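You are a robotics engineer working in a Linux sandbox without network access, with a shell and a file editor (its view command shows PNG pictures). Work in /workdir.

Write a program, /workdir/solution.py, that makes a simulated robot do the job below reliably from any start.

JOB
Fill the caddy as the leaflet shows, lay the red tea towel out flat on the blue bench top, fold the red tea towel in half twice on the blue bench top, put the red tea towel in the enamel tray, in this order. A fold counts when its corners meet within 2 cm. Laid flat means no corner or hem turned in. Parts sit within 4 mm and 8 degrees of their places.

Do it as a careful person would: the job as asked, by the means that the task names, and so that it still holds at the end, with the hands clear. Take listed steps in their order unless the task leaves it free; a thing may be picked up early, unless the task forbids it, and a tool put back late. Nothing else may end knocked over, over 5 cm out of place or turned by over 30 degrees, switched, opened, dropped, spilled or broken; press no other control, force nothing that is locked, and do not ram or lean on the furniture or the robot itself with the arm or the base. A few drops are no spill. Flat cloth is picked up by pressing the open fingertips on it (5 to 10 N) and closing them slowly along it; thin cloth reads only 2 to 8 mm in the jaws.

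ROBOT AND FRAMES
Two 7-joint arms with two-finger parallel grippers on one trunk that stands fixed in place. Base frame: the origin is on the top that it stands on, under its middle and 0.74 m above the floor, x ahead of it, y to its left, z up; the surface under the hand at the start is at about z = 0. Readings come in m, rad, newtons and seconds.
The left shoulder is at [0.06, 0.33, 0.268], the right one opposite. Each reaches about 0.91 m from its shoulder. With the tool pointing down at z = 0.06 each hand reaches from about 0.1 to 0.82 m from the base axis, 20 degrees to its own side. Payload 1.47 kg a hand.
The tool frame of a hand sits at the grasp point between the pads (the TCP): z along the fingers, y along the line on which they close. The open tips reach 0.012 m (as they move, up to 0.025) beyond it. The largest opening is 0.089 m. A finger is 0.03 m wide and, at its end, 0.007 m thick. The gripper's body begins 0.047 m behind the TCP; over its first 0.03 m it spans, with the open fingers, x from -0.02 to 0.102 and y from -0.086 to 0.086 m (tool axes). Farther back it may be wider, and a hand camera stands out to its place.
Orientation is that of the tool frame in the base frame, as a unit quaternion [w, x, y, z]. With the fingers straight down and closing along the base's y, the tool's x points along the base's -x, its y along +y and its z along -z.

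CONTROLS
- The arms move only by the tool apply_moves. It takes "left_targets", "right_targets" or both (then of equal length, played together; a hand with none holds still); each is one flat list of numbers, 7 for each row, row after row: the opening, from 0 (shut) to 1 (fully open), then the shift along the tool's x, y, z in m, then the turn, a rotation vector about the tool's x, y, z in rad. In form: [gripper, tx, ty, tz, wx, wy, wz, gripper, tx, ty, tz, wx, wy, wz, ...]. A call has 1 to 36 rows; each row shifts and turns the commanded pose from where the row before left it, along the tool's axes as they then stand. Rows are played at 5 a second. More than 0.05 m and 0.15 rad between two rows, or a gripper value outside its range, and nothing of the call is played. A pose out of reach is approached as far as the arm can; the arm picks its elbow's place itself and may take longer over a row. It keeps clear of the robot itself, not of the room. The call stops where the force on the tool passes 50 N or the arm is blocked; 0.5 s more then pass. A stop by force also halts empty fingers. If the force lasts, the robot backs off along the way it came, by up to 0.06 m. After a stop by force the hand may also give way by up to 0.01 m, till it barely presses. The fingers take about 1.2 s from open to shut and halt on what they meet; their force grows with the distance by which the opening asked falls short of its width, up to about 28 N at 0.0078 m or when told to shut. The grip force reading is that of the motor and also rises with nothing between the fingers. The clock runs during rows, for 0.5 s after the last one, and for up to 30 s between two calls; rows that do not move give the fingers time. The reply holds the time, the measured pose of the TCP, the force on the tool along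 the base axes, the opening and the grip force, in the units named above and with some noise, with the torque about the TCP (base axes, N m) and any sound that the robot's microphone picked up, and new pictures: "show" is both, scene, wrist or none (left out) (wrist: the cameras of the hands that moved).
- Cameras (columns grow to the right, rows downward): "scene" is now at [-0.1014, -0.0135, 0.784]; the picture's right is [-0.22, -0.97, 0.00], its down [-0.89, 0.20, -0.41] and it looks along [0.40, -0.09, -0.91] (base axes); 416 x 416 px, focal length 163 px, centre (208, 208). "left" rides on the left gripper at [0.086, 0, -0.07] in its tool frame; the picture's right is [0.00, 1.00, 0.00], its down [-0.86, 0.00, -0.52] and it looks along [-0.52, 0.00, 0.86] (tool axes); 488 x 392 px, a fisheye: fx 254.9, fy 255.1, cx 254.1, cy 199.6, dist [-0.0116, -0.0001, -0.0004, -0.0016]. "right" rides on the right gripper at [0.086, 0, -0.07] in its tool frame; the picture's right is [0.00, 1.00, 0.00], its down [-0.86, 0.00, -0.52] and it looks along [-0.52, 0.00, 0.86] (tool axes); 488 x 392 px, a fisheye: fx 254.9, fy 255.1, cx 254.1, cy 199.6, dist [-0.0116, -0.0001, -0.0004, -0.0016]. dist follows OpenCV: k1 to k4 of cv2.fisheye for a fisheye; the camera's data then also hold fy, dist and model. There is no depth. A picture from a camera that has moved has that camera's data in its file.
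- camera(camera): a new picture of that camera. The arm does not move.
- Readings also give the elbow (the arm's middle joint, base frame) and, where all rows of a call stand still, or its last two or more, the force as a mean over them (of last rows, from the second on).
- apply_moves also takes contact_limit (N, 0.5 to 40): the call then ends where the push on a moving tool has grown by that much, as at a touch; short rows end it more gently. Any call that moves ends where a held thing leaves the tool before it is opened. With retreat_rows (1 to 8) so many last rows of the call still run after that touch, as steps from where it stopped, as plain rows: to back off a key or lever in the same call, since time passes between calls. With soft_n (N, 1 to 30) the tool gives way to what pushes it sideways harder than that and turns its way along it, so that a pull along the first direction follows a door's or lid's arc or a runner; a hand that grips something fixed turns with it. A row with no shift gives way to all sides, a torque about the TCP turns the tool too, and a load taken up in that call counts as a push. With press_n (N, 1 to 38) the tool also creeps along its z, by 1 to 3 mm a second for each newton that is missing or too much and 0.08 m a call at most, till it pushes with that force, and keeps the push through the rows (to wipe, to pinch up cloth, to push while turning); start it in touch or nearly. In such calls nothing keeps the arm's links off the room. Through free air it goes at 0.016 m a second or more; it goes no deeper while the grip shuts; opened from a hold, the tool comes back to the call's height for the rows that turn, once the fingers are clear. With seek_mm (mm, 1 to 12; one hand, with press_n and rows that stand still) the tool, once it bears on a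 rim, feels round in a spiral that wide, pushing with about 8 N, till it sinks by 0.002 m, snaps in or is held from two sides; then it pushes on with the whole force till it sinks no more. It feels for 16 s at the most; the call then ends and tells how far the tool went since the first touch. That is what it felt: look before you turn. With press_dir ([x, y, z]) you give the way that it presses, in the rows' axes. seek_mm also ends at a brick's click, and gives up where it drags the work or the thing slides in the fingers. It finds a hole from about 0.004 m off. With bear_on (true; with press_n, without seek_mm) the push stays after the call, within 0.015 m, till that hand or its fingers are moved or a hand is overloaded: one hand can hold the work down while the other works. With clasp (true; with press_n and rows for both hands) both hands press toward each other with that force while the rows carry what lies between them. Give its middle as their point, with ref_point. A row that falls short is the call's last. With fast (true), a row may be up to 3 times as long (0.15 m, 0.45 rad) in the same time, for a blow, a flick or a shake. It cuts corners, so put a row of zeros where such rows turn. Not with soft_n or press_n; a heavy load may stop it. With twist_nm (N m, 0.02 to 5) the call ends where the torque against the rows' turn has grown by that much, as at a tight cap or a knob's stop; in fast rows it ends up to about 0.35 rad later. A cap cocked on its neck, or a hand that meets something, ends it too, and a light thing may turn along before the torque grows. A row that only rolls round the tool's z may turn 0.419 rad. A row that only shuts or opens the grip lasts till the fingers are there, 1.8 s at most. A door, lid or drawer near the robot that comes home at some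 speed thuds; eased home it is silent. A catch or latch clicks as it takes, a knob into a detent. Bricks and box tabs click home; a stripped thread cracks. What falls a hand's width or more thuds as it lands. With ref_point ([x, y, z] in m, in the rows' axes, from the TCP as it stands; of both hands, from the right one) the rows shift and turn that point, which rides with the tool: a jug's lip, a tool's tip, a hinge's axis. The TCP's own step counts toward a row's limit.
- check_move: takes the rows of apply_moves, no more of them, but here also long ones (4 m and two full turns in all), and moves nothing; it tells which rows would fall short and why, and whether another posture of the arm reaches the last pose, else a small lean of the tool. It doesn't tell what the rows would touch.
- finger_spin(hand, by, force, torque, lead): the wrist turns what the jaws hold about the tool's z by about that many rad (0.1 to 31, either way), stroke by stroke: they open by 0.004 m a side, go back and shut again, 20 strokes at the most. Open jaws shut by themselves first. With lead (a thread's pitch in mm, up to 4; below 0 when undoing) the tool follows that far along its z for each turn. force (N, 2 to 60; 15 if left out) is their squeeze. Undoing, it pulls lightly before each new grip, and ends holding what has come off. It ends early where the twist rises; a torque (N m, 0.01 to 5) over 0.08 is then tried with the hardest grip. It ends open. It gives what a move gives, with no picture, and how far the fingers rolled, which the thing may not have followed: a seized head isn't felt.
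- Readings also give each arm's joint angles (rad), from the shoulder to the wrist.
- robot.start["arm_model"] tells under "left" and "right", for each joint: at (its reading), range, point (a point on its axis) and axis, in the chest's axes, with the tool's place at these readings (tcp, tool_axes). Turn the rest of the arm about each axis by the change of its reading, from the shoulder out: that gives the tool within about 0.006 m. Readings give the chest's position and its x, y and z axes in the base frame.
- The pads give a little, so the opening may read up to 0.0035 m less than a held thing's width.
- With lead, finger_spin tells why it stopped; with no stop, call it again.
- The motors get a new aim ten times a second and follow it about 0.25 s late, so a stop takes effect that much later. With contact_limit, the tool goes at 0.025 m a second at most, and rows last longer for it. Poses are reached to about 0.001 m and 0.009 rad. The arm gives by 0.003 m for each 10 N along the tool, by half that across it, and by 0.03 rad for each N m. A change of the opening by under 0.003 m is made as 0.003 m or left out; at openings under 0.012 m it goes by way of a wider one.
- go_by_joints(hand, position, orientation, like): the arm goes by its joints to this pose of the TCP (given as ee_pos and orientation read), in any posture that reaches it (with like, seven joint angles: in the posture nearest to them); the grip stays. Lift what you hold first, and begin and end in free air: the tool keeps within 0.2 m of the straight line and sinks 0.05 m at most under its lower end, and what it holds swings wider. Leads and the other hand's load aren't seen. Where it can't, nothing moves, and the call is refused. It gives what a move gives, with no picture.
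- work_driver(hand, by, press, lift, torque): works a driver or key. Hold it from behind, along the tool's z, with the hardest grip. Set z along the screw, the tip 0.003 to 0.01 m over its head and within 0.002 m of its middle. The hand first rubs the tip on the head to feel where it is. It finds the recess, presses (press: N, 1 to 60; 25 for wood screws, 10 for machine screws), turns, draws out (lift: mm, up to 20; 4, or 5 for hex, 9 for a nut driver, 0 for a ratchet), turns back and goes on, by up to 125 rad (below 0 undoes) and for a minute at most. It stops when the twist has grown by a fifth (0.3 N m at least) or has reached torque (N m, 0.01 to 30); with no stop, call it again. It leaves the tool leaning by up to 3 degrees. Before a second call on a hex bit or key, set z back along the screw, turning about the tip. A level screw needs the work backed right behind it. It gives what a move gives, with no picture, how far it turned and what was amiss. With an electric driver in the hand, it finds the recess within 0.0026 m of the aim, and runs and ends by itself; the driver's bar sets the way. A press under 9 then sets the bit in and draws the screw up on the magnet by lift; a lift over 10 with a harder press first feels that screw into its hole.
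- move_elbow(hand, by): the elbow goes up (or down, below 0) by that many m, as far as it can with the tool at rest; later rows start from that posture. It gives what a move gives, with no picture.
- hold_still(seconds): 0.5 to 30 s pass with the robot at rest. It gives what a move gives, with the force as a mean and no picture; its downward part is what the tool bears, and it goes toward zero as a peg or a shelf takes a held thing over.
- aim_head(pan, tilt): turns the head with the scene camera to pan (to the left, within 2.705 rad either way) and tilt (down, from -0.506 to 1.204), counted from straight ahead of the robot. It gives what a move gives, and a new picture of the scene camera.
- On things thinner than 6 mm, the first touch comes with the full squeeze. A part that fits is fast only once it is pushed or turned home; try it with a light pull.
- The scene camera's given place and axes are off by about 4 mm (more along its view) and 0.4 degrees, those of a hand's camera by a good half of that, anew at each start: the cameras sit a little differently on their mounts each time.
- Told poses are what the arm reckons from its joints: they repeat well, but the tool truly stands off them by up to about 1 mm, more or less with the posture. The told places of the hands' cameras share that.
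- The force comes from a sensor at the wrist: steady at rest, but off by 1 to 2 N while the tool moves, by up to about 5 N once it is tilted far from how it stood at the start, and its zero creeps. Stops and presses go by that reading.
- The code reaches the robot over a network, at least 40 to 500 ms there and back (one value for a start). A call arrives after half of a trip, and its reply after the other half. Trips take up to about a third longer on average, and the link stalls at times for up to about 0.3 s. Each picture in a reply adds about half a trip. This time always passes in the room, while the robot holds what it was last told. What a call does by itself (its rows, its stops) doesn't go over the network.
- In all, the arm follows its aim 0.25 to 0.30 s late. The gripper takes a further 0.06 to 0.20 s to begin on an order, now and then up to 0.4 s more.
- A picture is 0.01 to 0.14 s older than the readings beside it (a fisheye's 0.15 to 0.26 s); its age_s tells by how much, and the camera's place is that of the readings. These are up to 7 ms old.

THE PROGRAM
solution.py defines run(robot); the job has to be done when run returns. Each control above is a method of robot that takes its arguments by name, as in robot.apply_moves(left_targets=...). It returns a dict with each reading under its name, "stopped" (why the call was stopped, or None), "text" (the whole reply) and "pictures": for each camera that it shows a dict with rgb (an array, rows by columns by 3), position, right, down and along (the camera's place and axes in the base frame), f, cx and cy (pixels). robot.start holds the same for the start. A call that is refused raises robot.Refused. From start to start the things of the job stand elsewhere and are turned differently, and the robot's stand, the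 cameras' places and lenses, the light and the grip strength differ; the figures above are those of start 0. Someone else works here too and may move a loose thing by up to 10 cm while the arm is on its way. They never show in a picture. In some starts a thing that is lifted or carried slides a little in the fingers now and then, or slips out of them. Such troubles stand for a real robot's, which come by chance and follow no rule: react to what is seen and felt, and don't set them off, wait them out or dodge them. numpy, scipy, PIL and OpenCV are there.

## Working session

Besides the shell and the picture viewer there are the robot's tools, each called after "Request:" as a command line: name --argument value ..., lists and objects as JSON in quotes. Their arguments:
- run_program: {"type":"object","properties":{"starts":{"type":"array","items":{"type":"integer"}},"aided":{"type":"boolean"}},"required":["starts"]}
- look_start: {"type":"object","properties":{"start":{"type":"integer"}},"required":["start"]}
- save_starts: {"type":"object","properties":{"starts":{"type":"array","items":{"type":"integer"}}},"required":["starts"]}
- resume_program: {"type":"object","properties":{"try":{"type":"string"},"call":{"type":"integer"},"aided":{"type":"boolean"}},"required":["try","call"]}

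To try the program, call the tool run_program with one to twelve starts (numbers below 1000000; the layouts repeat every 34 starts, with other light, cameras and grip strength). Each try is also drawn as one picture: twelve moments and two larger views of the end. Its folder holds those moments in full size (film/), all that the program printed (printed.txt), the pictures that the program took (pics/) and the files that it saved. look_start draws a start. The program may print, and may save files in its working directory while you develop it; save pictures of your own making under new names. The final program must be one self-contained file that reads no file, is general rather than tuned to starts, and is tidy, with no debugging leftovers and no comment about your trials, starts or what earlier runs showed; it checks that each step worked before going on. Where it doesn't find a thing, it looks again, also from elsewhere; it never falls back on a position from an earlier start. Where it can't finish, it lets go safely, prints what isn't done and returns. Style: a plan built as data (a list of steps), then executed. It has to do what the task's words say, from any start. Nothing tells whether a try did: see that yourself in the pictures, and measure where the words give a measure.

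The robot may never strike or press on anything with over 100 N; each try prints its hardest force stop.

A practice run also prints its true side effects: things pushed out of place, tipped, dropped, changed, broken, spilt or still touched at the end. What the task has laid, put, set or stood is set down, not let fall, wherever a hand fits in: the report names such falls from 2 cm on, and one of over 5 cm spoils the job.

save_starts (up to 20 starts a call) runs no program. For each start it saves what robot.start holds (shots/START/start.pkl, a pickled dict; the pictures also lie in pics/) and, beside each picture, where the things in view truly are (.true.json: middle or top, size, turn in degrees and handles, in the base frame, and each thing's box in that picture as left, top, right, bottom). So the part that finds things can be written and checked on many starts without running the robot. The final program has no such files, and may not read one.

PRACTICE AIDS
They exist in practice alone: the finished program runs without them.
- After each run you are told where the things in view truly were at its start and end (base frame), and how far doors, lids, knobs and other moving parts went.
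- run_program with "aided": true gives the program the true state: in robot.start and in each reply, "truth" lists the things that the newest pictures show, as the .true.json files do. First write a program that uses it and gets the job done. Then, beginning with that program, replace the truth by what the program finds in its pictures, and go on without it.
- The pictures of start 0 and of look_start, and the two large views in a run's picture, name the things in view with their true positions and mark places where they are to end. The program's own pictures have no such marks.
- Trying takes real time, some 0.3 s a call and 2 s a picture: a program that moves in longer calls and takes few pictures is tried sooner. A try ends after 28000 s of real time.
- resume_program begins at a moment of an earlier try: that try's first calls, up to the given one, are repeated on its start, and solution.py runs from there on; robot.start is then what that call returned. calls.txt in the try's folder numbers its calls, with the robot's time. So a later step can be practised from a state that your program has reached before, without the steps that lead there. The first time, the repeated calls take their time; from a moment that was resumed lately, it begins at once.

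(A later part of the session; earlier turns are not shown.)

Request:
run_program --starts '[1054,1055,1056,1057,1058,1059,1060,1061,1062,1063,1064,1065]'

```text
start 1054: the program ran to its end; ended at 489 s after 244 calls; force stops 0; side effects: none; picture: runs/118_start1054/film.png
truly, at the start (base frame, m): sauce caddy middle [0.497, -0.673, 0.017], turned 100.0 degrees; tomato sauce bottle middle [0.262, -0.492, 0.065], turned 70.0 degrees; mustard bottle middle [0.37, -0.644, 0.065], turned 105.0 degrees; relish bottle middle [0.398, -0.833, 0.065], turned -137.0 degrees; salt pot middle [0.256, -0.585, 0.035], turned 15.0 degrees; pepper pot middle [0.348, -0.561, 0.035], turned -8.0 degrees; herb pot middle [0.273, -0.718, 0.035], turned 79.0 degrees; red tea towel middle [0.312, -0.293, 0.003], its own corners [[0.385, -0.255, 0.002], [0.136, -0.082, 0.004], [0.298, -0.318, 0.002], [0.483, -0.504, 0.004]], 72% lying open; blue bench top top [0.24, -0.3, 0.0], turned 90.0 degrees; towel tray top [0.395, 0.045, 0.004], turned 90.0 degrees; leaflet middle [0.045, -0.658, 0.133], turned 81.0 degrees; enamel tray middle [0.395, 0.045, 0.015], turned 90.0 degrees
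truly, at the end (base frame, m): sauce caddy middle [0.497, -0.673, 0.017], turned 100.0 degrees; relish bottle middle [0.456, -0.617, 0.073], turned -141.0 degrees; herb pot middle [0.518, -0.604, 0.043], turned 73.0 degrees; red tea towel middle [0.408, 0.048, 0.008], its own corners [[0.517, 0.125, 0.006], [0.516, 0.129, 0.005], [0.515, 0.12, 0.009], [0.516, 0.116, 0.008]], 26% lying open; blue bench top top [0.24, -0.3, 0.0], turned 90.0 degrees; towel tray top [0.395, 0.045, 0.004], turned 90.0 degrees; enamel tray middle [0.395, 0.045, 0.015], turned 90.0 degrees
The caddy is filled, and the towel lies folded in the tray.

start 1055: the program ran to its end; ended at 563 s after 248 calls; force stops 0; side effects: none; picture: runs/118_start1055/film.png
truly, at the start (base frame, m): sauce caddy middle [0.516, -0.576, 0.017], turned 94.0 degrees; tomato sauce bottle middle [0.208, -0.483, 0.065], turned 100.0 degrees; mustard bottle middle [0.343, -0.675, 0.065], turned 5.0 degrees; relish bottle middle [0.303, -0.774, 0.065], turned 31.0 degrees; salt pot middle [0.482, -0.785, 0.035], turned 90.0 degrees; pepper pot middle [0.314, -0.477, 0.035], turned -26.0 degrees; herb pot middle [0.198, -0.575, 0.035], turned -124.0 degrees; red tea towel middle [0.416, -0.248, 0.003], its own corners [[0.489, -0.208, 0.002], [0.234, -0.043, 0.004], [0.405, -0.273, 0.002], [0.593, -0.454, 0.004]], 72% lying open; blue bench top top [0.24, -0.25, 0.0], turned 90.0 degrees; towel tray top [0.395, 0.095, 0.004], turned 90.0 degrees; leaflet middle [0.038, -0.64, 0.133], turned 94.0 degrees; enamel tray middle [0.395, 0.095, 0.015], turned 90.0 degrees
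truly, at the end (base frame, m): sauce caddy middle [0.518, -0.575, 0.017], turned 94.0 degrees; relish bottle middle [0.484, -0.515, 0.073], turned 32.0 degrees; herb pot middle [0.547, -0.51, 0.043], turned -120.0 degrees; red tea towel middle [0.4, 0.095, 0.009], its own corners [[0.511, 0.162, 0.006], [0.505, 0.167, 0.005], [0.509, 0.17, 0.01], [0.511, 0.17, 0.008]], 28% lying open; blue bench top top [0.24, -0.25, 0.0], turned 90.0 degrees; towel tray top [0.395, 0.095, 0.004], turned 90.0 degrees; enamel tray middle [0.395, 0.095, 0.015], turned 90.0 degrees
The caddy is filled, and the towel lies folded in the tray.

start 1056: the program ran to its end; ended at 521 s after 252 calls; force stops 0; side effects: none; picture: runs/118_start1056/film.png
truly, at the start (base frame, m): sauce caddy middle [0.48, -0.634, 0.017], turned 99.0 degrees; tomato sauce bottle middle [0.223, -0.537, 0.065], turned 164.0 degrees; mustard bottle middle [0.32, -0.835, 0.065], turned 127.0 degrees; relish bottle middle [0.25, -0.711, 0.065], turned 68.0 degrees; salt pot middle [0.521, -0.788, 0.035], turned -81.0 degrees; pepper pot middle [0.414, -0.846, 0.035], turned 29.0 degrees; herb pot middle [0.307, -0.634, 0.035], turned -90.0 degrees; red tea towel middle [0.318, -0.291, 0.003], its own corners [[0.39, -0.25, 0.002], [0.133, -0.088, 0.004], [0.306, -0.316, 0.002], [0.498, -0.494, 0.004]], 72% lying open; blue bench top top [0.24, -0.3, 0.0], turned 90.0 degrees; towel tray top [0.395, 0.045, 0.004], turned 90.0 degrees; leaflet middle [0.069, -0.622, 0.133], turned 87.0 degrees; enamel tray middle [0.395, 0.045, 0.015], turned 90.0 degrees
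truly, at the end (base frame, m): sauce caddy middle [0.48, -0.634, 0.017], turned 99.0 degrees; mustard bottle middle [0.451, -0.637, 0.073], turned 121.0 degrees; relish bottle middle [0.441, -0.576, 0.073], turned 62.0 degrees; pepper pot middle [0.513, -0.627, 0.043], turned 21.0 degrees; herb pot middle [0.502, -0.566, 0.043], turned -95.0 degrees; red tea towel middle [0.401, 0.047, 0.009], its own corners [[0.518, 0.105, 0.006], [0.51, 0.107, 0.005], [0.518, 0.115, 0.01], [0.519, 0.115, 0.008]], 27% lying open; blue bench top top [0.24, -0.3, 0.0], turned 90.0 degrees; towel tray top [0.395, 0.045, 0.004], turned 90.0 degrees; enamel tray middle [0.395, 0.045, 0.015], turned 90.0 degrees
The caddy is filled, and the towel lies folded in the tray.

start 1057: the program ran to its end; ended at 494 s after 248 calls; force stops 0; side effects: none; picture: runs/118_start1057/film.png
truly, at the start (base frame, m): sauce caddy middle [0.506, -0.653, 0.017], turned 86.0 degrees; tomato sauce bottle middle [0.224, -0.671, 0.065], turned -95.0 degrees; mustard bottle middle [0.308, -0.792, 0.065], turned -123.0 degrees; relish bottle middle [0.15, -0.44, 0.065], turned -43.0 degrees; salt pot middle [0.212, -0.778, 0.035], turned -10.0 degrees; pepper pot middle [0.39, -0.646, 0.035], turned -39.0 degrees; herb pot middle [0.352, -0.578, 0.035], turned -52.0 degrees; red tea towel middle [0.331, -0.295, 0.003], its own corners [[0.404, -0.256, 0.002], [0.152, -0.087, 0.004], [0.318, -0.319, 0.002], [0.505, -0.503, 0.004]], 72% lying open; blue bench top top [0.24, -0.3, 0.0], turned 90.0 degrees; towel tray top [0.395, 0.045, 0.004], turned 90.0 degrees; leaflet middle [0.017, -0.722, 0.133], turned 94.0 degrees; enamel tray middle [0.395, 0.045, 0.015], turned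 90.0 degrees
truly, at the end (base frame, m): sauce caddy middle [0.507, -0.653, 0.017], turned 86.0 degrees; mustard bottle middle [0.478, -0.651, 0.073], turned -127.0 degrees; relish bottle middle [0.482, -0.589, 0.073], turned -63.0 degrees; herb pot middle [0.545, -0.593, 0.043], turned -86.0 degrees; red tea towel middle [0.402, 0.041, 0.008], its own corners [[0.516, 0.107, 0.007], [0.517, 0.109, 0.005], [0.511, 0.113, 0.009], [0.512, 0.111, 0.008]], 27% lying open; blue bench top top [0.24, -0.3, 0.0], turned 90.0 degrees; towel tray top [0.395, 0.045, 0.004], turned 90.0 degrees; enamel tray middle [0.395, 0.045, 0.015], turned 90.0 degrees
The caddy is filled, and the towel lies folded in the tray.

start 1058: the program ran to its end; ended at 500 s after 250 calls; force stops 0; side effects: none; picture: runs/118_start1058/film.png
truly, at the start (base frame, m): sauce caddy middle [0.49, -0.675, 0.017], turned 83.0 degrees; tomato sauce bottle middle [0.267, -0.471, 0.065], turned -164.0 degrees; mustard bottle middle [0.29, -0.551, 0.065], turned 171.0 degrees; relish bottle middle [0.268, -0.711, 0.065], turned 119.0 degrees; salt pot middle [0.262, -0.634, 0.035], turned 145.0 degrees; pepper pot middle [0.365, -0.527, 0.035], turned -10.0 degrees; herb pot middle [0.315, -0.822, 0.035], turned -14.0 degrees; red tea towel middle [0.401, -0.303, 0.003], its own corners [[0.476, -0.266, 0.002], [0.228, -0.09, 0.004], [0.388, -0.327, 0.002], [0.569, -0.516, 0.004]], 72% lying open; blue bench top top [0.24, -0.3, 0.0], turned 90.0 degrees; towel tray top [0.395, 0.045, 0.004], turned 90.0 degrees; leaflet middle [0.038, -0.659, 0.133], turned 95.0 degrees; enamel tray middle [0.395, 0.045, 0.015], turned 90.0 degrees
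truly, at the end (base frame, m): sauce caddy middle [0.49, -0.675, 0.017], turned 83.0 degrees; relish bottle middle [0.468, -0.609, 0.073], turned 112.0 degrees; herb pot middle [0.53, -0.617, 0.043], turned -20.0 degrees; red tea towel middle [0.404, 0.048, 0.008], its own corners [[0.519, 0.115, 0.006], [0.518, 0.118, 0.005], [0.512, 0.117, 0.009], [0.515, 0.116, 0.008]], 26% lying open; blue bench top top [0.24, -0.3, 0.0], turned 90.0 degrees; towel tray top [0.395, 0.045, 0.004], turned 90.0 degrees; enamel tray middle [0.395, 0.045, 0.015], turned 90.0 degrees
The caddy is filled, and the towel lies folded in the tray.

start 1059: the program ran to its end; ended at 529 s after 270 calls; force stops 0; side effects: none; picture: runs/118_start1059/film.png
truly, at the start (base frame, m): sauce caddy middle [0.489, -0.702, 0.017], turned 72.0 degrees; tomato sauce bottle middle [0.545, -0.511, 0.065], turned 68.0 degrees; mustard bottle middle [0.377, -0.495, 0.065], turned -7.0 degrees; relish bottle middle [0.251, -0.675, 0.065], turned 42.0 degrees; salt pot middle [0.307, -0.471, 0.035], turned 157.0 degrees; pepper pot middle [0.173, -0.419, 0.035], turned -152.0 degrees; herb pot middle [0.357, -0.771, 0.035], turned 91.0 degrees; red tea towel middle [0.373, -0.258, 0.003], its own corners [[0.445, -0.219, 0.002], [0.19, -0.054, 0.004], [0.361, -0.283, 0.002], [0.551, -0.463, 0.004]], 72% lying open; blue bench top top [0.24, -0.25, 0.0], turned 90.0 degrees; towel tray top [0.395, 0.095, 0.004], turned 90.0 degrees; leaflet middle [0.065, -0.679, 0.133], turned 81.0 degrees; enamel tray middle [0.395, 0.095, 0.015], turned 90.0 degrees
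truly, at the end (base frame, m): red tea towel middle [0.407, 0.098, 0.008], its own corners [[0.515, 0.166, 0.007], [0.517, 0.169, 0.005], [0.517, 0.171, 0.01], [0.521, 0.169, 0.008]], 27% lying open; blue bench top top [0.24, -0.25, 0.0], turned 90.0 degrees; towel tray top [0.395, 0.095, 0.004], turned 90.0 degrees; enamel tray middle [0.395, 0.095, 0.015], turned 90.0 degrees
The caddy is filled, and the towel lies folded in the tray.

start 1060: the program ran to its end; ended at 204 s after 121 calls; force stops 0; side effects: none; picture: runs/118_start1060/film.png
truly, at the start (base frame, m): sauce caddy middle [0.489, -0.563, 0.017], turned 93.0 degrees; tomato sauce bottle middle [0.322, -0.533, 0.065], turned 14.0 degrees; mustard bottle middle [0.385, -0.569, 0.065], turned 88.0 degrees; relish bottle middle [0.344, -0.417, 0.065], turned -19.0 degrees; salt pot middle [0.267, -0.712, 0.035], turned -92.0 degrees; pepper pot middle [0.355, -0.724, 0.035], turned 61.0 degrees; herb pot middle [0.385, -0.648, 0.035], turned 36.0 degrees; red tea towel middle [0.398, -0.201, 0.003], its own corners [[0.471, -0.161, 0.002], [0.216, 0.004, 0.004], [0.387, -0.227, 0.002], [0.575, -0.407, 0.003]], 72% lying open; blue bench top top [0.24, -0.2, 0.0], turned 90.0 degrees; towel tray top [0.395, 0.145, 0.004], turned 90.0 degrees; leaflet middle [0.113, -0.644, 0.133], turned 85.0 degrees; enamel tray middle [0.395, 0.145, 0.015], turned 90.0 degrees
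truly, at the end (base frame, m): sauce caddy middle [0.489, -0.563, 0.017], turned 93.0 degrees; tomato sauce bottle middle [0.463, -0.627, 0.073], turned 16.0 degrees; mustard bottle middle [0.46, -0.564, 0.073], turned 76.0 degrees; relish bottle middle [0.455, -0.5, 0.073], turned -31.0 degrees; salt pot middle [0.267, -0.712, 0.035], turned -92.0 degrees; pepper pot middle [0.319, -0.842, 0.016], turned 140.0 degrees; herb pot middle [0.518, -0.5, 0.043], turned 173.0 degrees; red tea towel middle [0.398, -0.201, 0.003], its own corners [[0.471, -0.161, 0.002], [0.216, 0.004, 0.004], [0.387, -0.227, 0.002], [0.575, -0.407, 0.003]], 72% lying open; blue bench top top [0.24, -0.2, 0.0], turned 90.0 degrees; towel tray top [0.395, 0.145, 0.004], turned 90.0 degrees; leaflet middle [0.113, -0.644, 0.133], turned 85.0 degrees; enamel tray middle [0.395, 0.145, 0.015], turned 90.0 degrees
Stopped: a pose is out of the right arm's reach. Not done: put the pepper pot in the caddy; put the salt pot in the caddy; lay the towel out flat; fold the towel in half; turn the folded towel to the bench's edge; fold the towel in half again; turn the towel's hems to the bench's edge; put the towel in the tray.

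start 1061: the program ran to its end; ended at 549 s after 268 calls; force stops 0; side effects: none; picture: runs/118_start1061/film.png
truly, at the start (base frame, m): sauce caddy middle [0.444, -0.643, 0.017], turned 94.0 degrees; tomato sauce bottle middle [0.12, -0.469, 0.065], turned 68.0 degrees; mustard bottle middle [0.255, -0.62, 0.065], turned 156.0 degrees; relish bottle middle [0.319, -0.547, 0.065], turned -94.0 degrees; salt pot middle [0.245, -0.727, 0.035], turned -84.0 degrees; pepper pot middle [0.35, -0.807, 0.035], turned -82.0 degrees; herb pot middle [0.281, -0.791, 0.035], turned -73.0 degrees; red tea towel middle [0.333, -0.303, 0.003], its own corners [[0.404, -0.261, 0.002], [0.143, -0.106, 0.004], [0.321, -0.329, 0.002], [0.518, -0.502, 0.004]], 72% lying open; blue bench top top [0.19, -0.3, 0.0], turned 90.0 degrees; towel tray top [0.345, 0.045, 0.004], turned 90.0 degrees; leaflet middle [0.001, -0.74, 0.133], turned 83.0 degrees; enamel tray middle [0.345, 0.045, 0.015], turned 90.0 degrees
truly, at the end (base frame, m): sauce caddy middle [0.444, -0.643, 0.017], turned 94.0 degrees; tomato sauce bottle middle [0.418, -0.707, 0.073], turned 11.0 degrees; mustard bottle middle [0.412, -0.646, 0.073], turned 159.0 degrees; relish bottle middle [0.409, -0.583, 0.073], turned -91.0 degrees; salt pot middle [0.481, -0.703, 0.043], turned -80.0 degrees; pepper pot middle [0.475, -0.639, 0.043], turned -78.0 degrees; herb pot middle [0.473, -0.577, 0.043], turned -54.0 degrees; red tea towel middle [0.354, 0.045, 0.008], its own corners [[0.469, 0.108, 0.007], [0.469, 0.109, 0.005], [0.469, 0.106, 0.01], [0.471, 0.106, 0.008]], 27% lying open; blue bench top top [0.19, -0.3, 0.0], turned 90.0 degrees; towel tray top [0.345, 0.045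, 0.004], turned 90.0 degrees; enamel tray middle [0.345, 0.045, 0.015], turned 90.0 degrees
The caddy is filled, and the towel lies folded in the tray.

start 1062: the program ran to its end; ended at 581 s after 306 calls; force stops 0; side effects: none; picture: runs/118_start1062/film.png
truly, at the start (base frame, m): sauce caddy middle [0.496, -0.597, 0.017], turned 80.0 degrees; tomato sauce bottle middle [0.313, -0.524, 0.065], turned 45.0 degrees; mustard bottle middle [0.506, -0.748, 0.065], turned 3.0 degrees; relish bottle middle [0.317, -0.663, 0.065], turned -166.0 degrees; salt pot middle [0.327, -0.446, 0.035], turned 15.0 degrees; pepper pot middle [0.317, -0.784, 0.035], turned 1.0 degrees; herb pot middle [0.346, -0.59, 0.035], turned 75.0 degrees; red tea towel middle [0.395, -0.237, 0.003], its own corners [[0.467, -0.195, 0.002], [0.21, -0.035, 0.004], [0.384, -0.262, 0.002], [0.575, -0.44, 0.004]], 72% lying open; blue bench top top [0.24, -0.25, 0.0], turned 90.0 degrees; towel tray top [0.395, 0.095, 0.004], turned 90.0 degrees; enamel tray middle [0.395, 0.095, 0.015], turned 90.0 degrees; leaflet middle [0.025, -0.635, 0.133], turned 94.0 degrees
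truly, at the end (base frame, m): sauce caddy middle [0.499, -0.596, 0.017], turned 80.0 degrees; relish bottle middle [0.478, -0.53, 0.073], turned -162.0 degrees; herb pot middle [0.542, -0.538, 0.043], turned -113.0 degrees; red tea towel middle [0.406, 0.093, 0.008], its own corners [[0.519, 0.167, 0.005], [0.522, 0.153, 0.005], [0.507, 0.169, 0.008], [0.513, 0.171, 0.006]], 27% lying open; blue bench top top [0.24, -0.25, 0.0], turned 90.0 degrees; towel tray top [0.395, 0.095, 0.004], turned 90.0 degrees; enamel tray middle [0.395, 0.095, 0.015], turned 90.0 degrees
The caddy is filled, and the towel lies folded in the tray.

start 1063: the program ran to its end; ended at 473 s after 239 calls; force stops 0; side effects: none; picture: runs/118_start1063/film.png
truly, at the start (base frame, m): sauce caddy middle [0.518, -0.706, 0.017], turned 90.0 degrees; tomato sauce bottle middle [0.241, -0.764, 0.065], turned 98.0 degrees; mustard bottle middle [0.301, -0.841, 0.065], turned 71.0 degrees; relish bottle middle [0.266, -0.614, 0.065], turned 148.0 degrees; salt pot middle [0.469, -0.566, 0.035], turned -85.0 degrees; pepper pot middle [0.272, -0.547, 0.035], turned 138.0 degrees; herb pot middle [0.314, -0.482, 0.035], turned 79.0 degrees; red tea towel middle [0.403, -0.296, 0.003], its own corners [[0.475, -0.258, 0.002], [0.227, -0.085, 0.004], [0.389, -0.321, 0.002], [0.574, -0.506, 0.004]], 72% lying open; blue bench top top [0.24, -0.3, 0.0], turned 90.0 degrees; towel tray top [0.395, 0.045, 0.004], turned 90.0 degrees; leaflet middle [0.067, -0.619, 0.133], turned 90.0 degrees; enamel tray middle [0.395, 0.045, 0.015], turned 90.0 degrees
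truly, at the end (base frame, m): sauce caddy middle [0.518, -0.706, 0.017], turned 90.0 degrees; relish bottle middle [0.488, -0.644, 0.073], turned 149.0 degrees; herb pot middle [0.55, -0.642, 0.043], turned 81.0 degrees; red tea towel middle [0.411, 0.048, 0.008], its own corners [[0.525, 0.121, 0.006], [0.521, 0.123, 0.005], [0.521, 0.118, 0.01], [0.522, 0.117, 0.008]], 27% lying open; blue bench top top [0.24, -0.3, 0.0], turned 90.0 degrees; towel tray top [0.395, 0.045, 0.004], turned 90.0 degrees; enamel tray middle [0.395, 0.045, 0.015], turned 90.0 degrees
The caddy is filled, and the towel lies folded in the tray.

start 1064: the program ran to its end; ended at 469 s after 256 calls; force stops 0; side effects: none; picture: runs/118_start1064/film.png
truly, at the start (base frame, m): sauce caddy middle [0.507, -0.657, 0.017], turned 86.0 degrees; tomato sauce bottle middle [0.329, -0.558, 0.065], turned 68.0 degrees; mustard bottle middle [0.271, -0.733, 0.065], turned -35.0 degrees; relish bottle middle [0.343, -0.643, 0.065], turned 32.0 degrees; salt pot middle [0.296, -0.863, 0.035], turned 66.0 degrees; pepper pot middle [0.41, -0.801, 0.035], turned -124.0 degrees; herb pot middle [0.174, -0.47, 0.035], turned 104.0 degrees; red tea towel middle [0.353, -0.288, 0.003], its own corners [[0.425, -0.248, 0.002], [0.171, -0.084, 0.004], [0.341, -0.314, 0.002], [0.531, -0.494, 0.004]], 72% lying open; blue bench top top [0.24, -0.3, 0.0], turned 90.0 degrees; towel tray top [0.395, 0.045, 0.004], turned 90.0 degrees; leaflet middle [0.096, -0.765, 0.133], turned 87.0 degrees; enamel tray middle [0.395, 0.045, 0.015], turned 90.0 degrees
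truly, at the end (base frame, m): sauce caddy middle [0.507, -0.657, 0.017], turned 86.0 degrees; relish bottle middle [0.479, -0.592, 0.073], turned 28.0 degrees; herb pot middle [0.544, -0.597, 0.043], turned 100.0 degrees; red tea towel middle [0.406, 0.047, 0.008], its own corners [[0.518, 0.114, 0.007], [0.518, 0.117, 0.005], [0.516, 0.117, 0.01], [0.519, 0.118, 0.008]], 26% lying open; blue bench top top [0.24, -0.3, 0.0], turned 90.0 degrees; towel tray top [0.395, 0.045, 0.004], turned 90.0 degrees; enamel tray middle [0.395, 0.045, 0.015], turned 90.0 degrees
The caddy is filled, and the towel lies folded in the tray.

start 1065: the program ran to its end; ended at 452 s after 251 calls; force stops 0; side effects: none; picture: runs/118_start1065/film.png
truly, at the start (base frame, m): sauce caddy middle [0.512, -0.637, 0.017], turned 93.0 degrees; tomato sauce bottle middle [0.344, -0.475, 0.065], turned 144.0 degrees; mustard bottle middle [0.334, -0.633, 0.065], turned -9.0 degrees; relish bottle middle [0.301, -0.559, 0.065], turned -144.0 degrees; salt pot middle [0.391, -0.752, 0.035], turned -5.0 degrees; pepper pot middle [0.327, -0.784, 0.035], turned -114.0 degrees; herb pot middle [0.394, -0.572, 0.035], turned -89.0 degrees; red tea towel middle [0.364, -0.24, 0.003], its own corners [[0.436, -0.199, 0.002], [0.18, -0.036, 0.004], [0.352, -0.265, 0.002], [0.543, -0.443, 0.004]], 72% lying open; blue bench top top [0.24, -0.25, 0.0], turned 90.0 degrees; towel tray top [0.395, 0.095, 0.004], turned 90.0 degrees; leaflet middle [0.08, -0.7, 0.133], turned 93.0 degrees; enamel tray middle [0.395, 0.095, 0.015], turned 90.0 degrees
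truly, at the end (base frame, m): sauce caddy middle [0.513, -0.637, 0.017], turned 94.0 degrees; relish bottle middle [0.478, -0.575, 0.073], turned -125.0 degrees; herb pot middle [0.543, -0.571, 0.043], turned -131.0 degrees; red tea towel middle [0.382, -0.139, 0.003], its own corners [[0.159, -0.211, 0.003], [0.16, -0.214, 0.001], [0.598, -0.214, 0.001], [0.594, -0.211, 0.003]], 49% lying open; blue bench top top [0.24, -0.25, 0.0], turned 90.0 degrees; towel tray top [0.395, 0.095, 0.004], turned 90.0 degrees; enamel tray middle [0.395, 0.095, 0.015], turned 90.0 degrees
Trying again to fold the towel in half again: the towel is not in the jaws.
Trying again to fold the towel in half again: the towel is not in the jaws.
Stopped: the towel is not in the jaws. Not done: fold the towel in half again; turn the towel's hems to the bench's edge; put the towel in the tray.
```

View /workdir/runs/118_start1060/film.png

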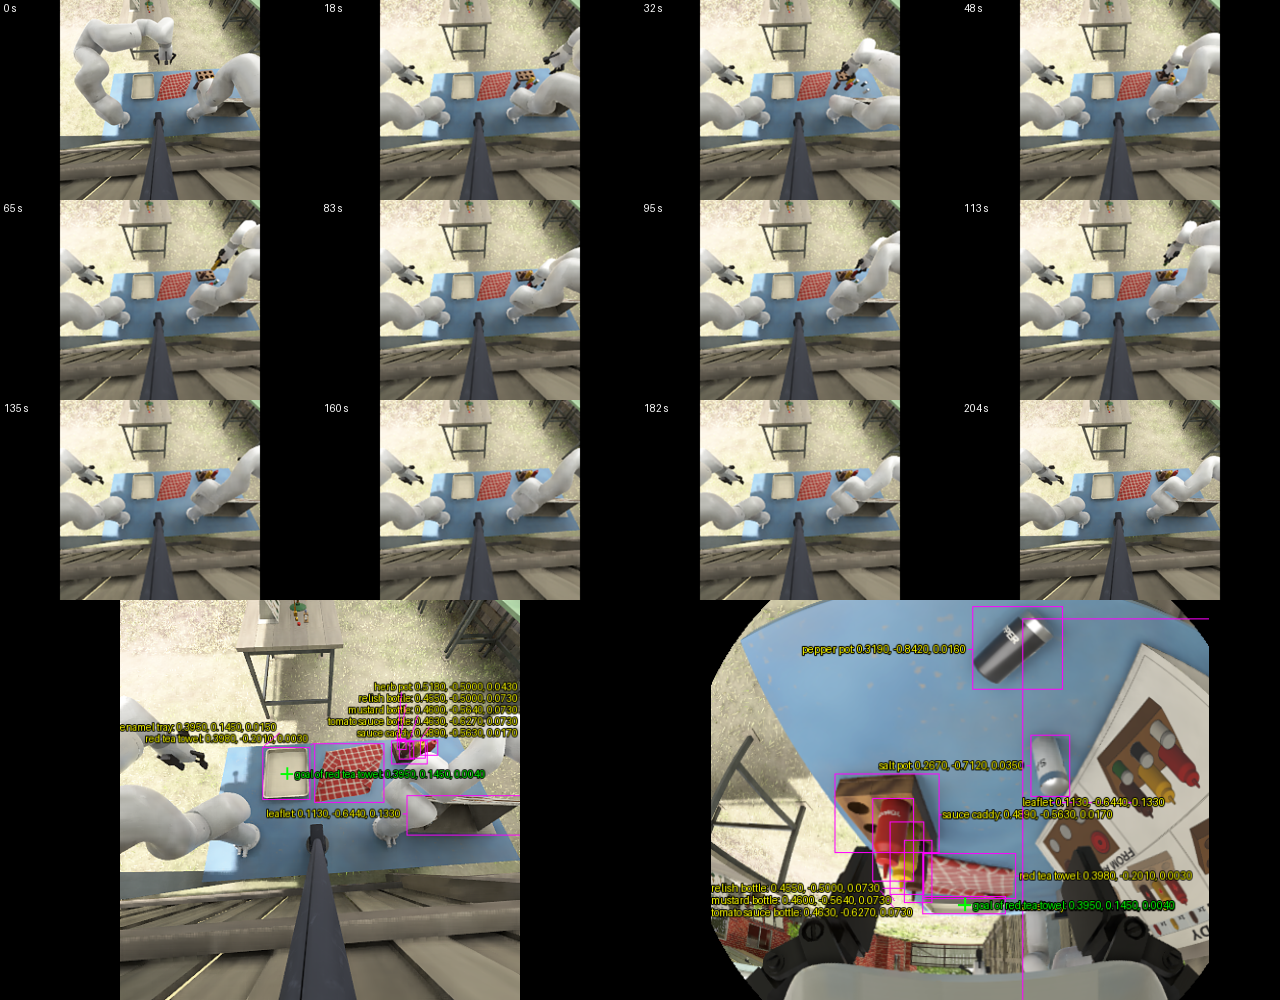

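```bash
cd /workdir; tail -45 runs/118_start1060/calls.txt | cut -c1-200; ls runs/118_start1060/pics | tail -30
```

```text
77 135.4 s apply_moves
78 136.8 s apply_moves
79 138.1 s apply_moves
80 139.6 s apply_moves
81 142.3 s go_by_joints
82 142.6 s camera
83 145.3 s go_by_joints
84 145.6 s camera
85 148.5 s go_by_joints
86 148.8 s camera
87 152.1 s apply_moves
88 154.5 s go_by_joints
89 154.8 s camera
90 157.0 s go_by_joints
91 157.3 s camera
92 159.9 s go_by_joints
93 160.2 s camera
94 165.5 s go_by_joints
95 166.9 s apply_moves
96 167.1 s camera
97 172.6 s apply_moves
98 174.5 s apply_moves
99 176.6 s apply_moves
100 178.0 s apply_moves
101 179.2 s apply_moves
102 180.7 s apply_moves
103 181.9 s apply_moves
104 183.4 s apply_moves
105 184.6 s apply_moves
106 186.1 s apply_moves
107 187.3 s apply_moves
108 188.8 s apply_moves
109 190.0 s apply_moves
110 191.1 s apply_moves
111 192.3 s apply_moves
112 193.3 s apply_moves
113 194.5 s apply_moves
114 195.5 s apply_moves
115 196.8 s apply_moves
116 197.8 s apply_moves
117 199.1 s apply_moves
118 200.2 s apply_moves
119 201.4 s apply_moves
120 202.4 s apply_moves
121 203.6 s apply_moves
055_right.json
055_right.png
059_right.json
059_right.png
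065_right.json
065_right.png
073_right.json
073_right.png
077_right.json
077_right.png
084_right.json
084_right.png
091_right.json
091_right.png
095_right.json
095_right.png
104_right.json
104_right.png
107_right.json
107_right.png
109_right.json
109_right.png
113_right.json
113_right.png
115_right.json
115_right.png
117_right.json
117_right.png
121_right.json
121_right.png
```

```bash
cd /workdir; cat dev/src/35_fill.py
```

```text
# ---------------------------------------------------------------- filling the caddy

CARRY_Z = 0.148     # height of a carried part's bottom: over the bottles in the caddy
APPROACH_Z = 0.21   # height from which the hand comes down on a part
RETREAT = 0.045     # how far the fingers draw back from a part that they have let go
LOOKOUTS = [[((0.33, -0.72, 0.33), -90), ((0.42, -0.63, 0.27), 0), ((0.33, -0.56, 0.33), 90)],
            [((0.36, -0.5, 0.3), 30), ((0.44, -0.74, 0.3), -40), ((0.32, -0.8, 0.3), -120)]]


class NoRoom(Failed):
    """Other things leave the hand no room."""


def hand_points(width):
    """Points on the outside of a hand and its wrist, in the tool frame."""
    half, tip = width / 2, tip_reach(width)
    finger = [(half, tip), (half + 0.007, tip), (half + 0.009, 0), (half + 0.017, -0.015), (half + 0.028, -0.03),
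              (half + 0.042, -0.047), (half + 0.042, -0.075), (half + 0.015, -0.047)]
    points = [(x, side * y, z) for y, z in finger for side in (-1, 1) for x in (-0.016, 0, 0.016)]
    points += [(x, y, z) for x in (-0.02, 0.04, 0.06, 0.08, 0.102) for y in (-0.03, -0.01, 0.01, 0.03)
               for z in (-0.047, -0.075)]
    points += [(*point, z) for point in circle((0, 0), 0.052, 16) for z in (-0.08, -0.14, -0.2)]
    return np.array(points)


def as_balls(centres, radius):
    """Balls as rows of (x, y, z, radius)."""
    return np.column_stack([centres, np.full(len(centres), radius)])


def clearance(pose, balls):
    """Least distance from a hand to things given as balls."""
    points = pose.point + hand_points(pose.width) @ pose.axes.T
    return (cdist(points, balls[:, :3]) - balls[:, 3]).min()


def balls_of(part, found):
    kind = part.kind
    chain = [(z, kind.radius) for z in np.linspace(0.008, kind.side - 0.006, 8)]
    chain += [(0.1, 0.016), (0.115, 0.008), (0.125, 0.006)] * (kind is BOTTLE)
    return np.array([vec(found.foot + z * found.axis, radius) for z, radius in chain])


class Filling:
    """Puts the parts in the caddy with the right hand, and keeps what is known of where things are."""

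    def __init__(self, rig):
        self.rig, self.arm = rig, rig.arms[RIGHT]
        self.caddy = self.sheet = None
        self.views, self.loose, self.placed = [], {}, []

    def empty(self):
        return [part for part in LEAFLET if part not in self.placed]

    def seated(self, part):
        return Found(vec(hole_of(part, self.caddy), CADDY_FLOOR), UP, 1)

    def obstacles(self, but=None):
        """All that stands on this end of the bench, as balls."""
        things = {**self.loose, **{part: self.seated(part) for part in self.placed}}
        block = grid(np.linspace(-0.047, 0.047, 7), np.linspace(-0.081, 0.081, 11)).reshape(-1, 2)
        block = at_height(self.caddy[:2] + turned(block, self.caddy[2]), 0.018)
        z, y = grid(np.arange(0, SHEET_TOP, 0.015), np.linspace(-1, 1, 29) * (SHEET_WIDTH / 2 - 0.01)).reshape(-1, 2).T
        sheet = at_height(self.sheet[:2] + turned(np.stack([-SHEET_SLOPE * z - 0.012, y], 1), self.sheet[2]), z)
        return np.vstack([as_balls(block, 0.018), as_balls(sheet, 0.014),
                          *(balls_of(part, found) for part, found in things.items() if part is not but)])

    def is_free(self, places):
        """For places on the bench, whether a loose part could be there."""
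        x, y = turned(places - self.sheet[:2], -self.sheet[2]).T
        clear = (x > 0.012) | (np.abs(y) > SHEET_WIDTH / 2 + 0.02)
        clear &= (np.abs(turned(places - self.caddy[:2], -self.caddy[2])) > CADDY_SIZE / 2).any(1)
        return clear & (np.linalg.norm(places - self.arm.base, axis=1) > 0.1)

    def look_round(self, lookouts):
        rig, views = self.rig, []
        home = self.arm.base - rig.pose(RIGHT).point[:2]
        if length(home) > 0.58:
            rig.shift([RIGHT], vec((length(home) - 0.56) * unit(home), 0.03))
        rig.rise([RIGHT], 0.38 if rig.pose(RIGHT).point[0] < 0.12 else 0.3)
        for point, yaw in lookouts:
            (rig.swing if rig.holds(RIGHT) else rig.travel)(RIGHT, Pose(vec(point), down(rad(yaw))))
            views.append(rig.look(RIGHT))
        return views

    def find_caddy(self, views):
        caddy = match_caddy(views, self.caddy)
        if self.caddy is None:
            self.rig.mount[RIGHT] = calibrate_camera(views, caddy)
        caddy = fit_caddy(views, self.empty(), caddy)
        if caddy is None:
            raise Failed("the caddy's holes are not in sight")
        self.caddy = caddy

    def survey(self):
        """Find the caddy, the leaflet and the loose parts; where one is not plain to see, look from more sides."""
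        self.views, self.loose = [], {}
        for lookouts in LOOKOUTS:
            self.views += self.look_round(lookouts)
            try:
                self.find_caddy(self.views)
            except Failed:
                continue
            self.sheet = find_sheet(self.views)
            finds = find_parts(self.views, self.empty(), self.is_free)
            for part, found in finds.items(): log("FOUND", part.name, found.foot, found.axis, "%.2f" % found.score, error(part, found))
            self.loose = {part: found for part, found in finds.items() if found.score > 0.33}
            if all(found.score > PLAIN and found.axis[2] for found in finds.values()):
                return

    def roomy(self, part, options):
        """Of (pose, dislike) pairs, the poses that the hand can come down to clear of the other things, best first."""
        balls, options = self.obstacles(but=part), list(options)
        rooms = [min(clearance(raised(pose, z), balls) for z in (0, 0.03, 0.06)) for pose, _ in options]
        ranked = sorted(zip(rooms, options), key=lambda pair: pair[1][1] - min(pair[0], 0.016))
        return [pose for room, (pose, _) in ranked if room > 0.001]

    def carrying(self, part, start, goal):
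        """The poses by which a held part goes from one pose to over another, above all that stands between."""
        start, goal = (at_level(pose, CARRY_Z + part.kind.grip_z)._replace(width=None) for pose in (start, goal))
        upright = goal._replace(axes=down(yaw_of(goal.axes), max(0, lean_of(goal.axes))))
        return [start, *self.arm.way_round(start, upright), goal]

    def can_carry(self, part, grasp, goal=None):
        """Whether the arm can come down to a grasp, lift the part, bring it to a goal and leave it there."""
        way = self.carrying(part, grasp, goal or grasp)
        if goal:
            way += [raised(goal, -0.01), *self.arm.way_up(Pose(goal.point - RETREAT * goal.axes[:, 2], goal.axes))]
        return self.arm.room_along([at_level(grasp, APPROACH_Z), grasp, *way], margin=0.08) > 0

    def hole_yaw(self, part):
        """Where the hand's camera points as a part goes in: the fingers then pass beside no bottle."""
        return wrap(self.caddy[2] - rad(90) * (part.kind is BOTTLE))

    def look_closer(self, part):
        """How far a part is from where it was thought to be, by one more view from near by."""
        view, found = self.rig.look(RIGHT), self.loose[part]
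        near = at_height(grid(*[np.arange(-0.021, 0.022, 0.003)] * 2).reshape(-1, 2), 0)
        scores = likeness([view], part, found.foot + near, found.axis)
        here = scores[np.linalg.norm(near, axis=1) < 0.0035].max()
        log("STILL %.2f %.2f" % (here, scores.max()), error(part, found))
        if here < max(0.2, 0.65 * scores.max()):
            raise Failed(f"the {part.name} is not where it was")
        log("   ", error(part, fit_part([*self.views, view], part, found)))
        return fit_part([*self.views, view], part, found).foot - found.foot

    def take(self, part, grasp):
        """Come down on a part from above, see that it is still there, and shut the jaws on it."""
        rig = self.rig
        rig.travel(RIGHT, at_level(grasp, APPROACH_Z))
        rig.move({RIGHT: [raised(grasp, max(0.06, 0.14 - grasp.point[2]))]})
        if rig.move({RIGHT: [grasp._replace(point=grasp.point + self.look_closer(part))]}, step=0.02, contact_limit=6):
            raise Failed(f"something is in the way of the {part.name}")
        rig.shift([RIGHT], 0, width=0.0)
        if abs(rig.read(RIGHT, "gripper_width") - 2 * part.kind.radius + 0.001) > 0.004:
            rig.shift([RIGHT], 0, width=grasp.width)
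            raise Failed(f"the jaws missed the {part.name}")

    def lift(self, part):
        self.rig.rise([RIGHT], CARRY_Z + part.kind.grip_z, step=0.025)
        if not self.rig.holds(RIGHT):
            raise Failed(f"the {part.name} has slipped out of the jaws")

    def release(self, part):
        self.rig.shift([RIGHT], 0, width=2 * part.kind.radius + 0.012)
        self.rig.shift([RIGHT], -RETREAT * self.rig.pose(RIGHT).axes[:, 2])
        self.rig.withdraw(RIGHT)

    def set_down(self, part, pose):
        """Carry a held part to a pose on the bench, lower it till it touches and let go."""
        rig = self.rig
        self.lift(part)
        rig.move({RIGHT: self.carrying(part, rig.pose(RIGHT), pose)[1:]}, step=0.03, turn=0.12)
        if not rig.rise([RIGHT], pose.point[2] + 0.007, step=0.01, contact_limit=3):
            rig.rise([RIGHT], pose.point[2] - 0.01, step=0.002, contact_limit=3)
        self.release(part)

    def handle(self, part, grasp, place):
        """Take a part and place it; if that fails with the part still held, put it back."""
        self.take(part, grasp)
        try:
            place()
        except Failed:
            if self.rig.holds(RIGHT):
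                self.set_down(part, grasp)
            raise

    def in_hole(self, part, held):
        """The pose with a part in its hole and at the bench's level, given the tool's axes as it holds the part."""
        turn = spin((self.hole_yaw(part) - yaw_of(held)) * UP)
        return Pose(vec(hole_of(part, self.caddy), part.kind.grip_z), turn @ held)

    def grasps(self, part):
        """Grasps near a part's top, from above; where it lies, with the camera on that side."""
        (foot, axis, _), kind = self.loose[part], part.kind
        width = 2 * kind.radius + 0.02
        if axis[2]:
            return self.roomy(part, [(Pose(foot + kind.grip_z * UP, down(yaw, lean), width),
                                      0.001 * abs(yaw - self.hole_yaw(part)) + 0.015 * lean)
                                     for lean in rad([0, 10, 18, 25]) for yaw in rad(np.arange(-150, 121, 15))])
        point = vec((foot + (kind.grip_z - 0.008) * axis)[:2], 0.026)
        return self.roomy(part, [(Pose(point + 0.012 * lean * (axis + UP), down(heading(axis) + skew, lean), width),
                                  0.03 * abs(skew) - 0.015 * lean)
                                 for lean in rad([25, 15, 5]) for skew in rad([0, -12, 12])])

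    def free_spots(self, part, room):
        """Spots of bare bench within easy reach that have some room about them, with how much they have."""
        bench = Plan(self.views, lambda view: view.like(BENCH), ((0.2, 0.52), (-0.9, -0.38)), 0, step=0.006)
        spots = bench.places[::5, ::5][cv2.blur(bench.value, (9, 9))[::5, ::5] > 0.85]
        balls = self.obstacles(but=part)
        rooms = (cdist(spots, balls[:, :2]) - balls[:, 3]).min(1)
        return [(spot, gap) for spot, gap in zip(spots, rooms) if gap > room and length(spot - self.arm.base) < 0.6]

    def relocate(self, part, grasps, goals):
        """Move a part by the first grasp and goal that the arm can manage; goals(grasp) gives (pose, dislike) pairs."""
        for grasp in islice(filter(partial(self.can_carry, part), grasps), 4):
            for goal in self.roomy(part, goals(grasp))[:60]:
                if self.can_carry(part, grasp, goal):
                    log("pose", grasp.point, "yaw %.0f lean %.0f" % (np.degrees(yaw_of(grasp.axes)), np.degrees(lean_of(grasp.axes))), "to", goal.point, "yaw %.0f" % np.degrees(yaw_of(goal.axes)))
                    return self.handle(part, grasp, lambda: self.set_down(part, goal))
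        raise NoRoom(f"there is no room for the hand at the {part.name}")

    def stand_elsewhere(self, part, away_from=None):
        """Stand a part, upright or lying, on a free spot of the bench."""
        (foot, axis, _), base, balls = self.loose[part], self.arm.base, self.obstacles(but=part)
        spots = [spot for spot, _ in self.free_spots(part, 0.045)
                 if away_from is None or length(spot - away_from) > 0.16]

        def goals(grasp):
            upright = spin(np.cross(vec(ray(yaw_of(grasp.axes)), 0), UP) * (0 if axis[2] else np.pi / 2))
            for spot, skew in product(spots, rad([0, -35, 35, -70, 70])):
                turn = spin((heading(spot - base) + skew - yaw_of(grasp.axes)) * UP) @ upright
                pose = Pose(vec(spot, 0) + turn @ (grasp.point - foot), turn @ grasp.axes, grasp.width)
                wrist = pose.point - 0.27 * pose.axes[:, 2]
                if cdist([wrist], balls[:, :3]).min() > 0.17 and length(wrist[:2] - base) > 0.24:
                    yield pose, 0.002 * abs(skew) - 0.03 * min(wrist[1], -0.35)

        self.relocate(part, self.grasps(part), goals)

    def lay_elsewhere(self, part):
        """Take a lying part by its middle and lay it on a roomy spot, with its top away from the arm's base."""
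        axis, kind = self.loose[part].axis, part.kind
        middle, spots = vec(middle_of(part, self.loose[part]), 0.027), self.free_spots(part, kind.height / 2 + 0.01)

        def grasps():
            for half, lean, along in product((0, np.pi), rad([0, -15, 15, -30]), (0, -0.015, 0.015)):
                point, axes = middle + along * axis + 0.012 * abs(lean) * UP, down(heading(axis) + half, lean)
                yield Pose(point, axes, 2 * kind.radius + 0.02), 0.015 * abs(lean) + 0.1 * abs(along)

        def goals(grasp):
            for (spot, room), skew in product(spots, rad([0, -45, 45, -90, 90])):
                outward = spot - self.arm.base
                turn = spin((heading(outward) + skew - heading(axis)) * UP)
                pose = Pose(vec(spot, middle[2]) + turn @ (grasp.point - middle), turn @ grasp.axes, grasp.width)
                twist = abs(wrap(yaw_of(pose.axes) - heading(outward)))
                yield pose, 0.003 * twist - 0.1 * room + 0.1 * abs(length(outward) - 0.35)

        self.relocate(part, self.roomy(part, grasps()), goals)

    def drag_clear(self, part):
        """Set the fingertips astride a lying part that has no room beside it, and draw it toward a free spot."""
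        rig, found, radius = self.rig, self.loose[part], part.kind.radius
        middle, own, balls = middle_of(part, found), balls_of(part, found), self.obstacles(but=part)
        shifts = [vec(0.04 * unit(spot - middle), 0) for spot, _ in self.free_spots(part, 0.045)]
        poses = self.roomy(part, [(by_tip(vec(middle, 1.87 * radius), down(heading(found.axis) + half), radius), 0)
                                  for half in (0, np.pi)])
        pose = next(filter(partial(self.can_carry, part), poses), None)
        if not (pose and shifts):
            raise NoRoom(f"there is no room for the hand at the {part.name}")

        def room(shift):
            return (cdist(own[:, :3] + shift, balls[:, :3]) - balls[:, 3] - own[:, 3:]).min()

        log("DRAG", pose.point, max(shifts, key=lambda shift: room(shift / 2) + room(shift)))
        rig.travel(RIGHT, at_level(pose, APPROACH_Z))
        rig.move({RIGHT: [raised(pose, 0.03)]})
        rig.move({RIGHT: [raised(pose, -0.005)]}, step=0.005, contact_limit=2)
        rig.shift([RIGHT], max(shifts, key=lambda shift: room(shift / 2) + room(shift)), step=0.003, rest=2, press_n=3)
        rig.withdraw(RIGHT)

    def make_room(self, part):
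        """Move a standing part that is next to this one out of the way, or else move this one."""
        foot, axis, _ = self.loose[part]
        here = Pose(foot + part.kind.grip_z * axis, down(heading(axis)), 0.06)
        rooms = {other: clearance(here, balls_of(other, found))
                 for other, found in self.loose.items() if other is not part and found.axis[2]}
        for other in sorted(rooms, key=rooms.get):
            with suppress(NoRoom):
                if rooms[other] < 0.04:
                    return self.stand_elsewhere(other, away_from=here.point[:2])
        if axis[2]:
            return self.stand_elsewhere(part, away_from=here.point[:2])
        with suppress(NoRoom):
            return self.lay_elsewhere(part)
        return self.drag_clear(part)

    def over_hole(self, part):
        """Carry a part to over its hole, wherever the caddy now is; gives the pose that it is to go down to."""
        rig, held = self.rig, self.rig.pose(RIGHT).axes
        self.lift(part)
        for lookouts in [*LOOKOUTS, None]:
            rig.swing(RIGHT, raised(self.in_hole(part, held), CARRY_Z), step=0.03)
            caddy = fit_caddy([rig.look(RIGHT)], self.empty(), self.caddy)
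            log("OVER", None if caddy is None else np.round(1000 * (hole_of(part, caddy) - hole_of(part, self.caddy)), 1))
            if caddy is not None:
                self.caddy = caddy
                return self.in_hole(part, held)
            if lookouts:
                self.find_caddy(self.look_round(lookouts))
        raise Failed("the caddy's holes are not in sight")

    def insert(self, part):
        """Lower a held part into its hole, feeling for the hole if it meets the rim.

        A part that has slid in the jaws seems to sink less, so less is asked of it once it has been pressed home.
        """
        rig, goal = self.rig, self.over_hole(part)
        rig.move({RIGHT: [raised(goal, CADDY_TOP + 0.018)]}, step=0.03)
        for seek, sunk in ((4, 0.01), (9, 0.005), (None, 0.005)):
            rig.rise([RIGHT], goal.point[2] - 0.006, step=0.01, contact_limit=4)
            log("DEPTH %.4f" % (rig.pose(RIGHT).point[2] - part.kind.grip_z), seek)
            if rig.pose(RIGHT).point[2] - part.kind.grip_z < CADDY_TOP - sunk:
                return
            if seek:
                rig.shift([RIGHT], 0, rest=3, press_n=9, seek_mm=seek, press_dir=(-UP @ goal.axes).tolist())
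                rig.shift([RIGHT], 0.002 * UP)
        raise Failed(f"the {part.name} does not go into its hole")

    def stands_in_hole(self, part):
        view = self.rig.look(RIGHT)
        top = at_height(circle(hole_of(part, self.caddy), 0.008, 8), CADDY_FLOOR + part.kind.side + 0.004)
        share = view.at(view.like(colours_of(part, UP)[1]), top)[0].mean()
        log("SEATED %.2f" % share, error(part, self.seated(part)))
        return share > 0.2

    def try_to_put(self, part):
        """Put a part in its hole and give True, or else do what must be done first."""
        if part not in self.loose:
            self.survey()
        if part not in self.loose:
            raise Failed(f"the {part.name} is not in sight")
        if not self.loose[part].axis[2]:
            with suppress(NoRoom):
                return self.stand_elsewhere(part)
        for grasp in self.grasps(part):
            if self.loose[part].axis[2] and self.can_carry(part, grasp, self.in_hole(part, grasp.axes)):
                log("pose", grasp.point, "yaw %.0f lean %.0f" % (np.degrees(yaw_of(grasp.axes)), np.degrees(lean_of(grasp.axes))))
                self.handle(part, grasp, lambda: self.insert(part))
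                self.release(part)
                return self.stands_in_hole(part)
        return self.make_room(part)

    def put(self, part):
        trouble = Failed(f"the {part.name} is not seen in its hole")
        for _ in range(10):
            try:
                TAG[0] = part.name
                if self.try_to_put(part):
                    self.placed.append(part)
                    del self.loose[part]
                    return
            except Failed as failure:
                log("TROUBLE", failure)
                trouble = failure
                self.rig.let_go([RIGHT])
            self.loose = {}
        raise trouble
```

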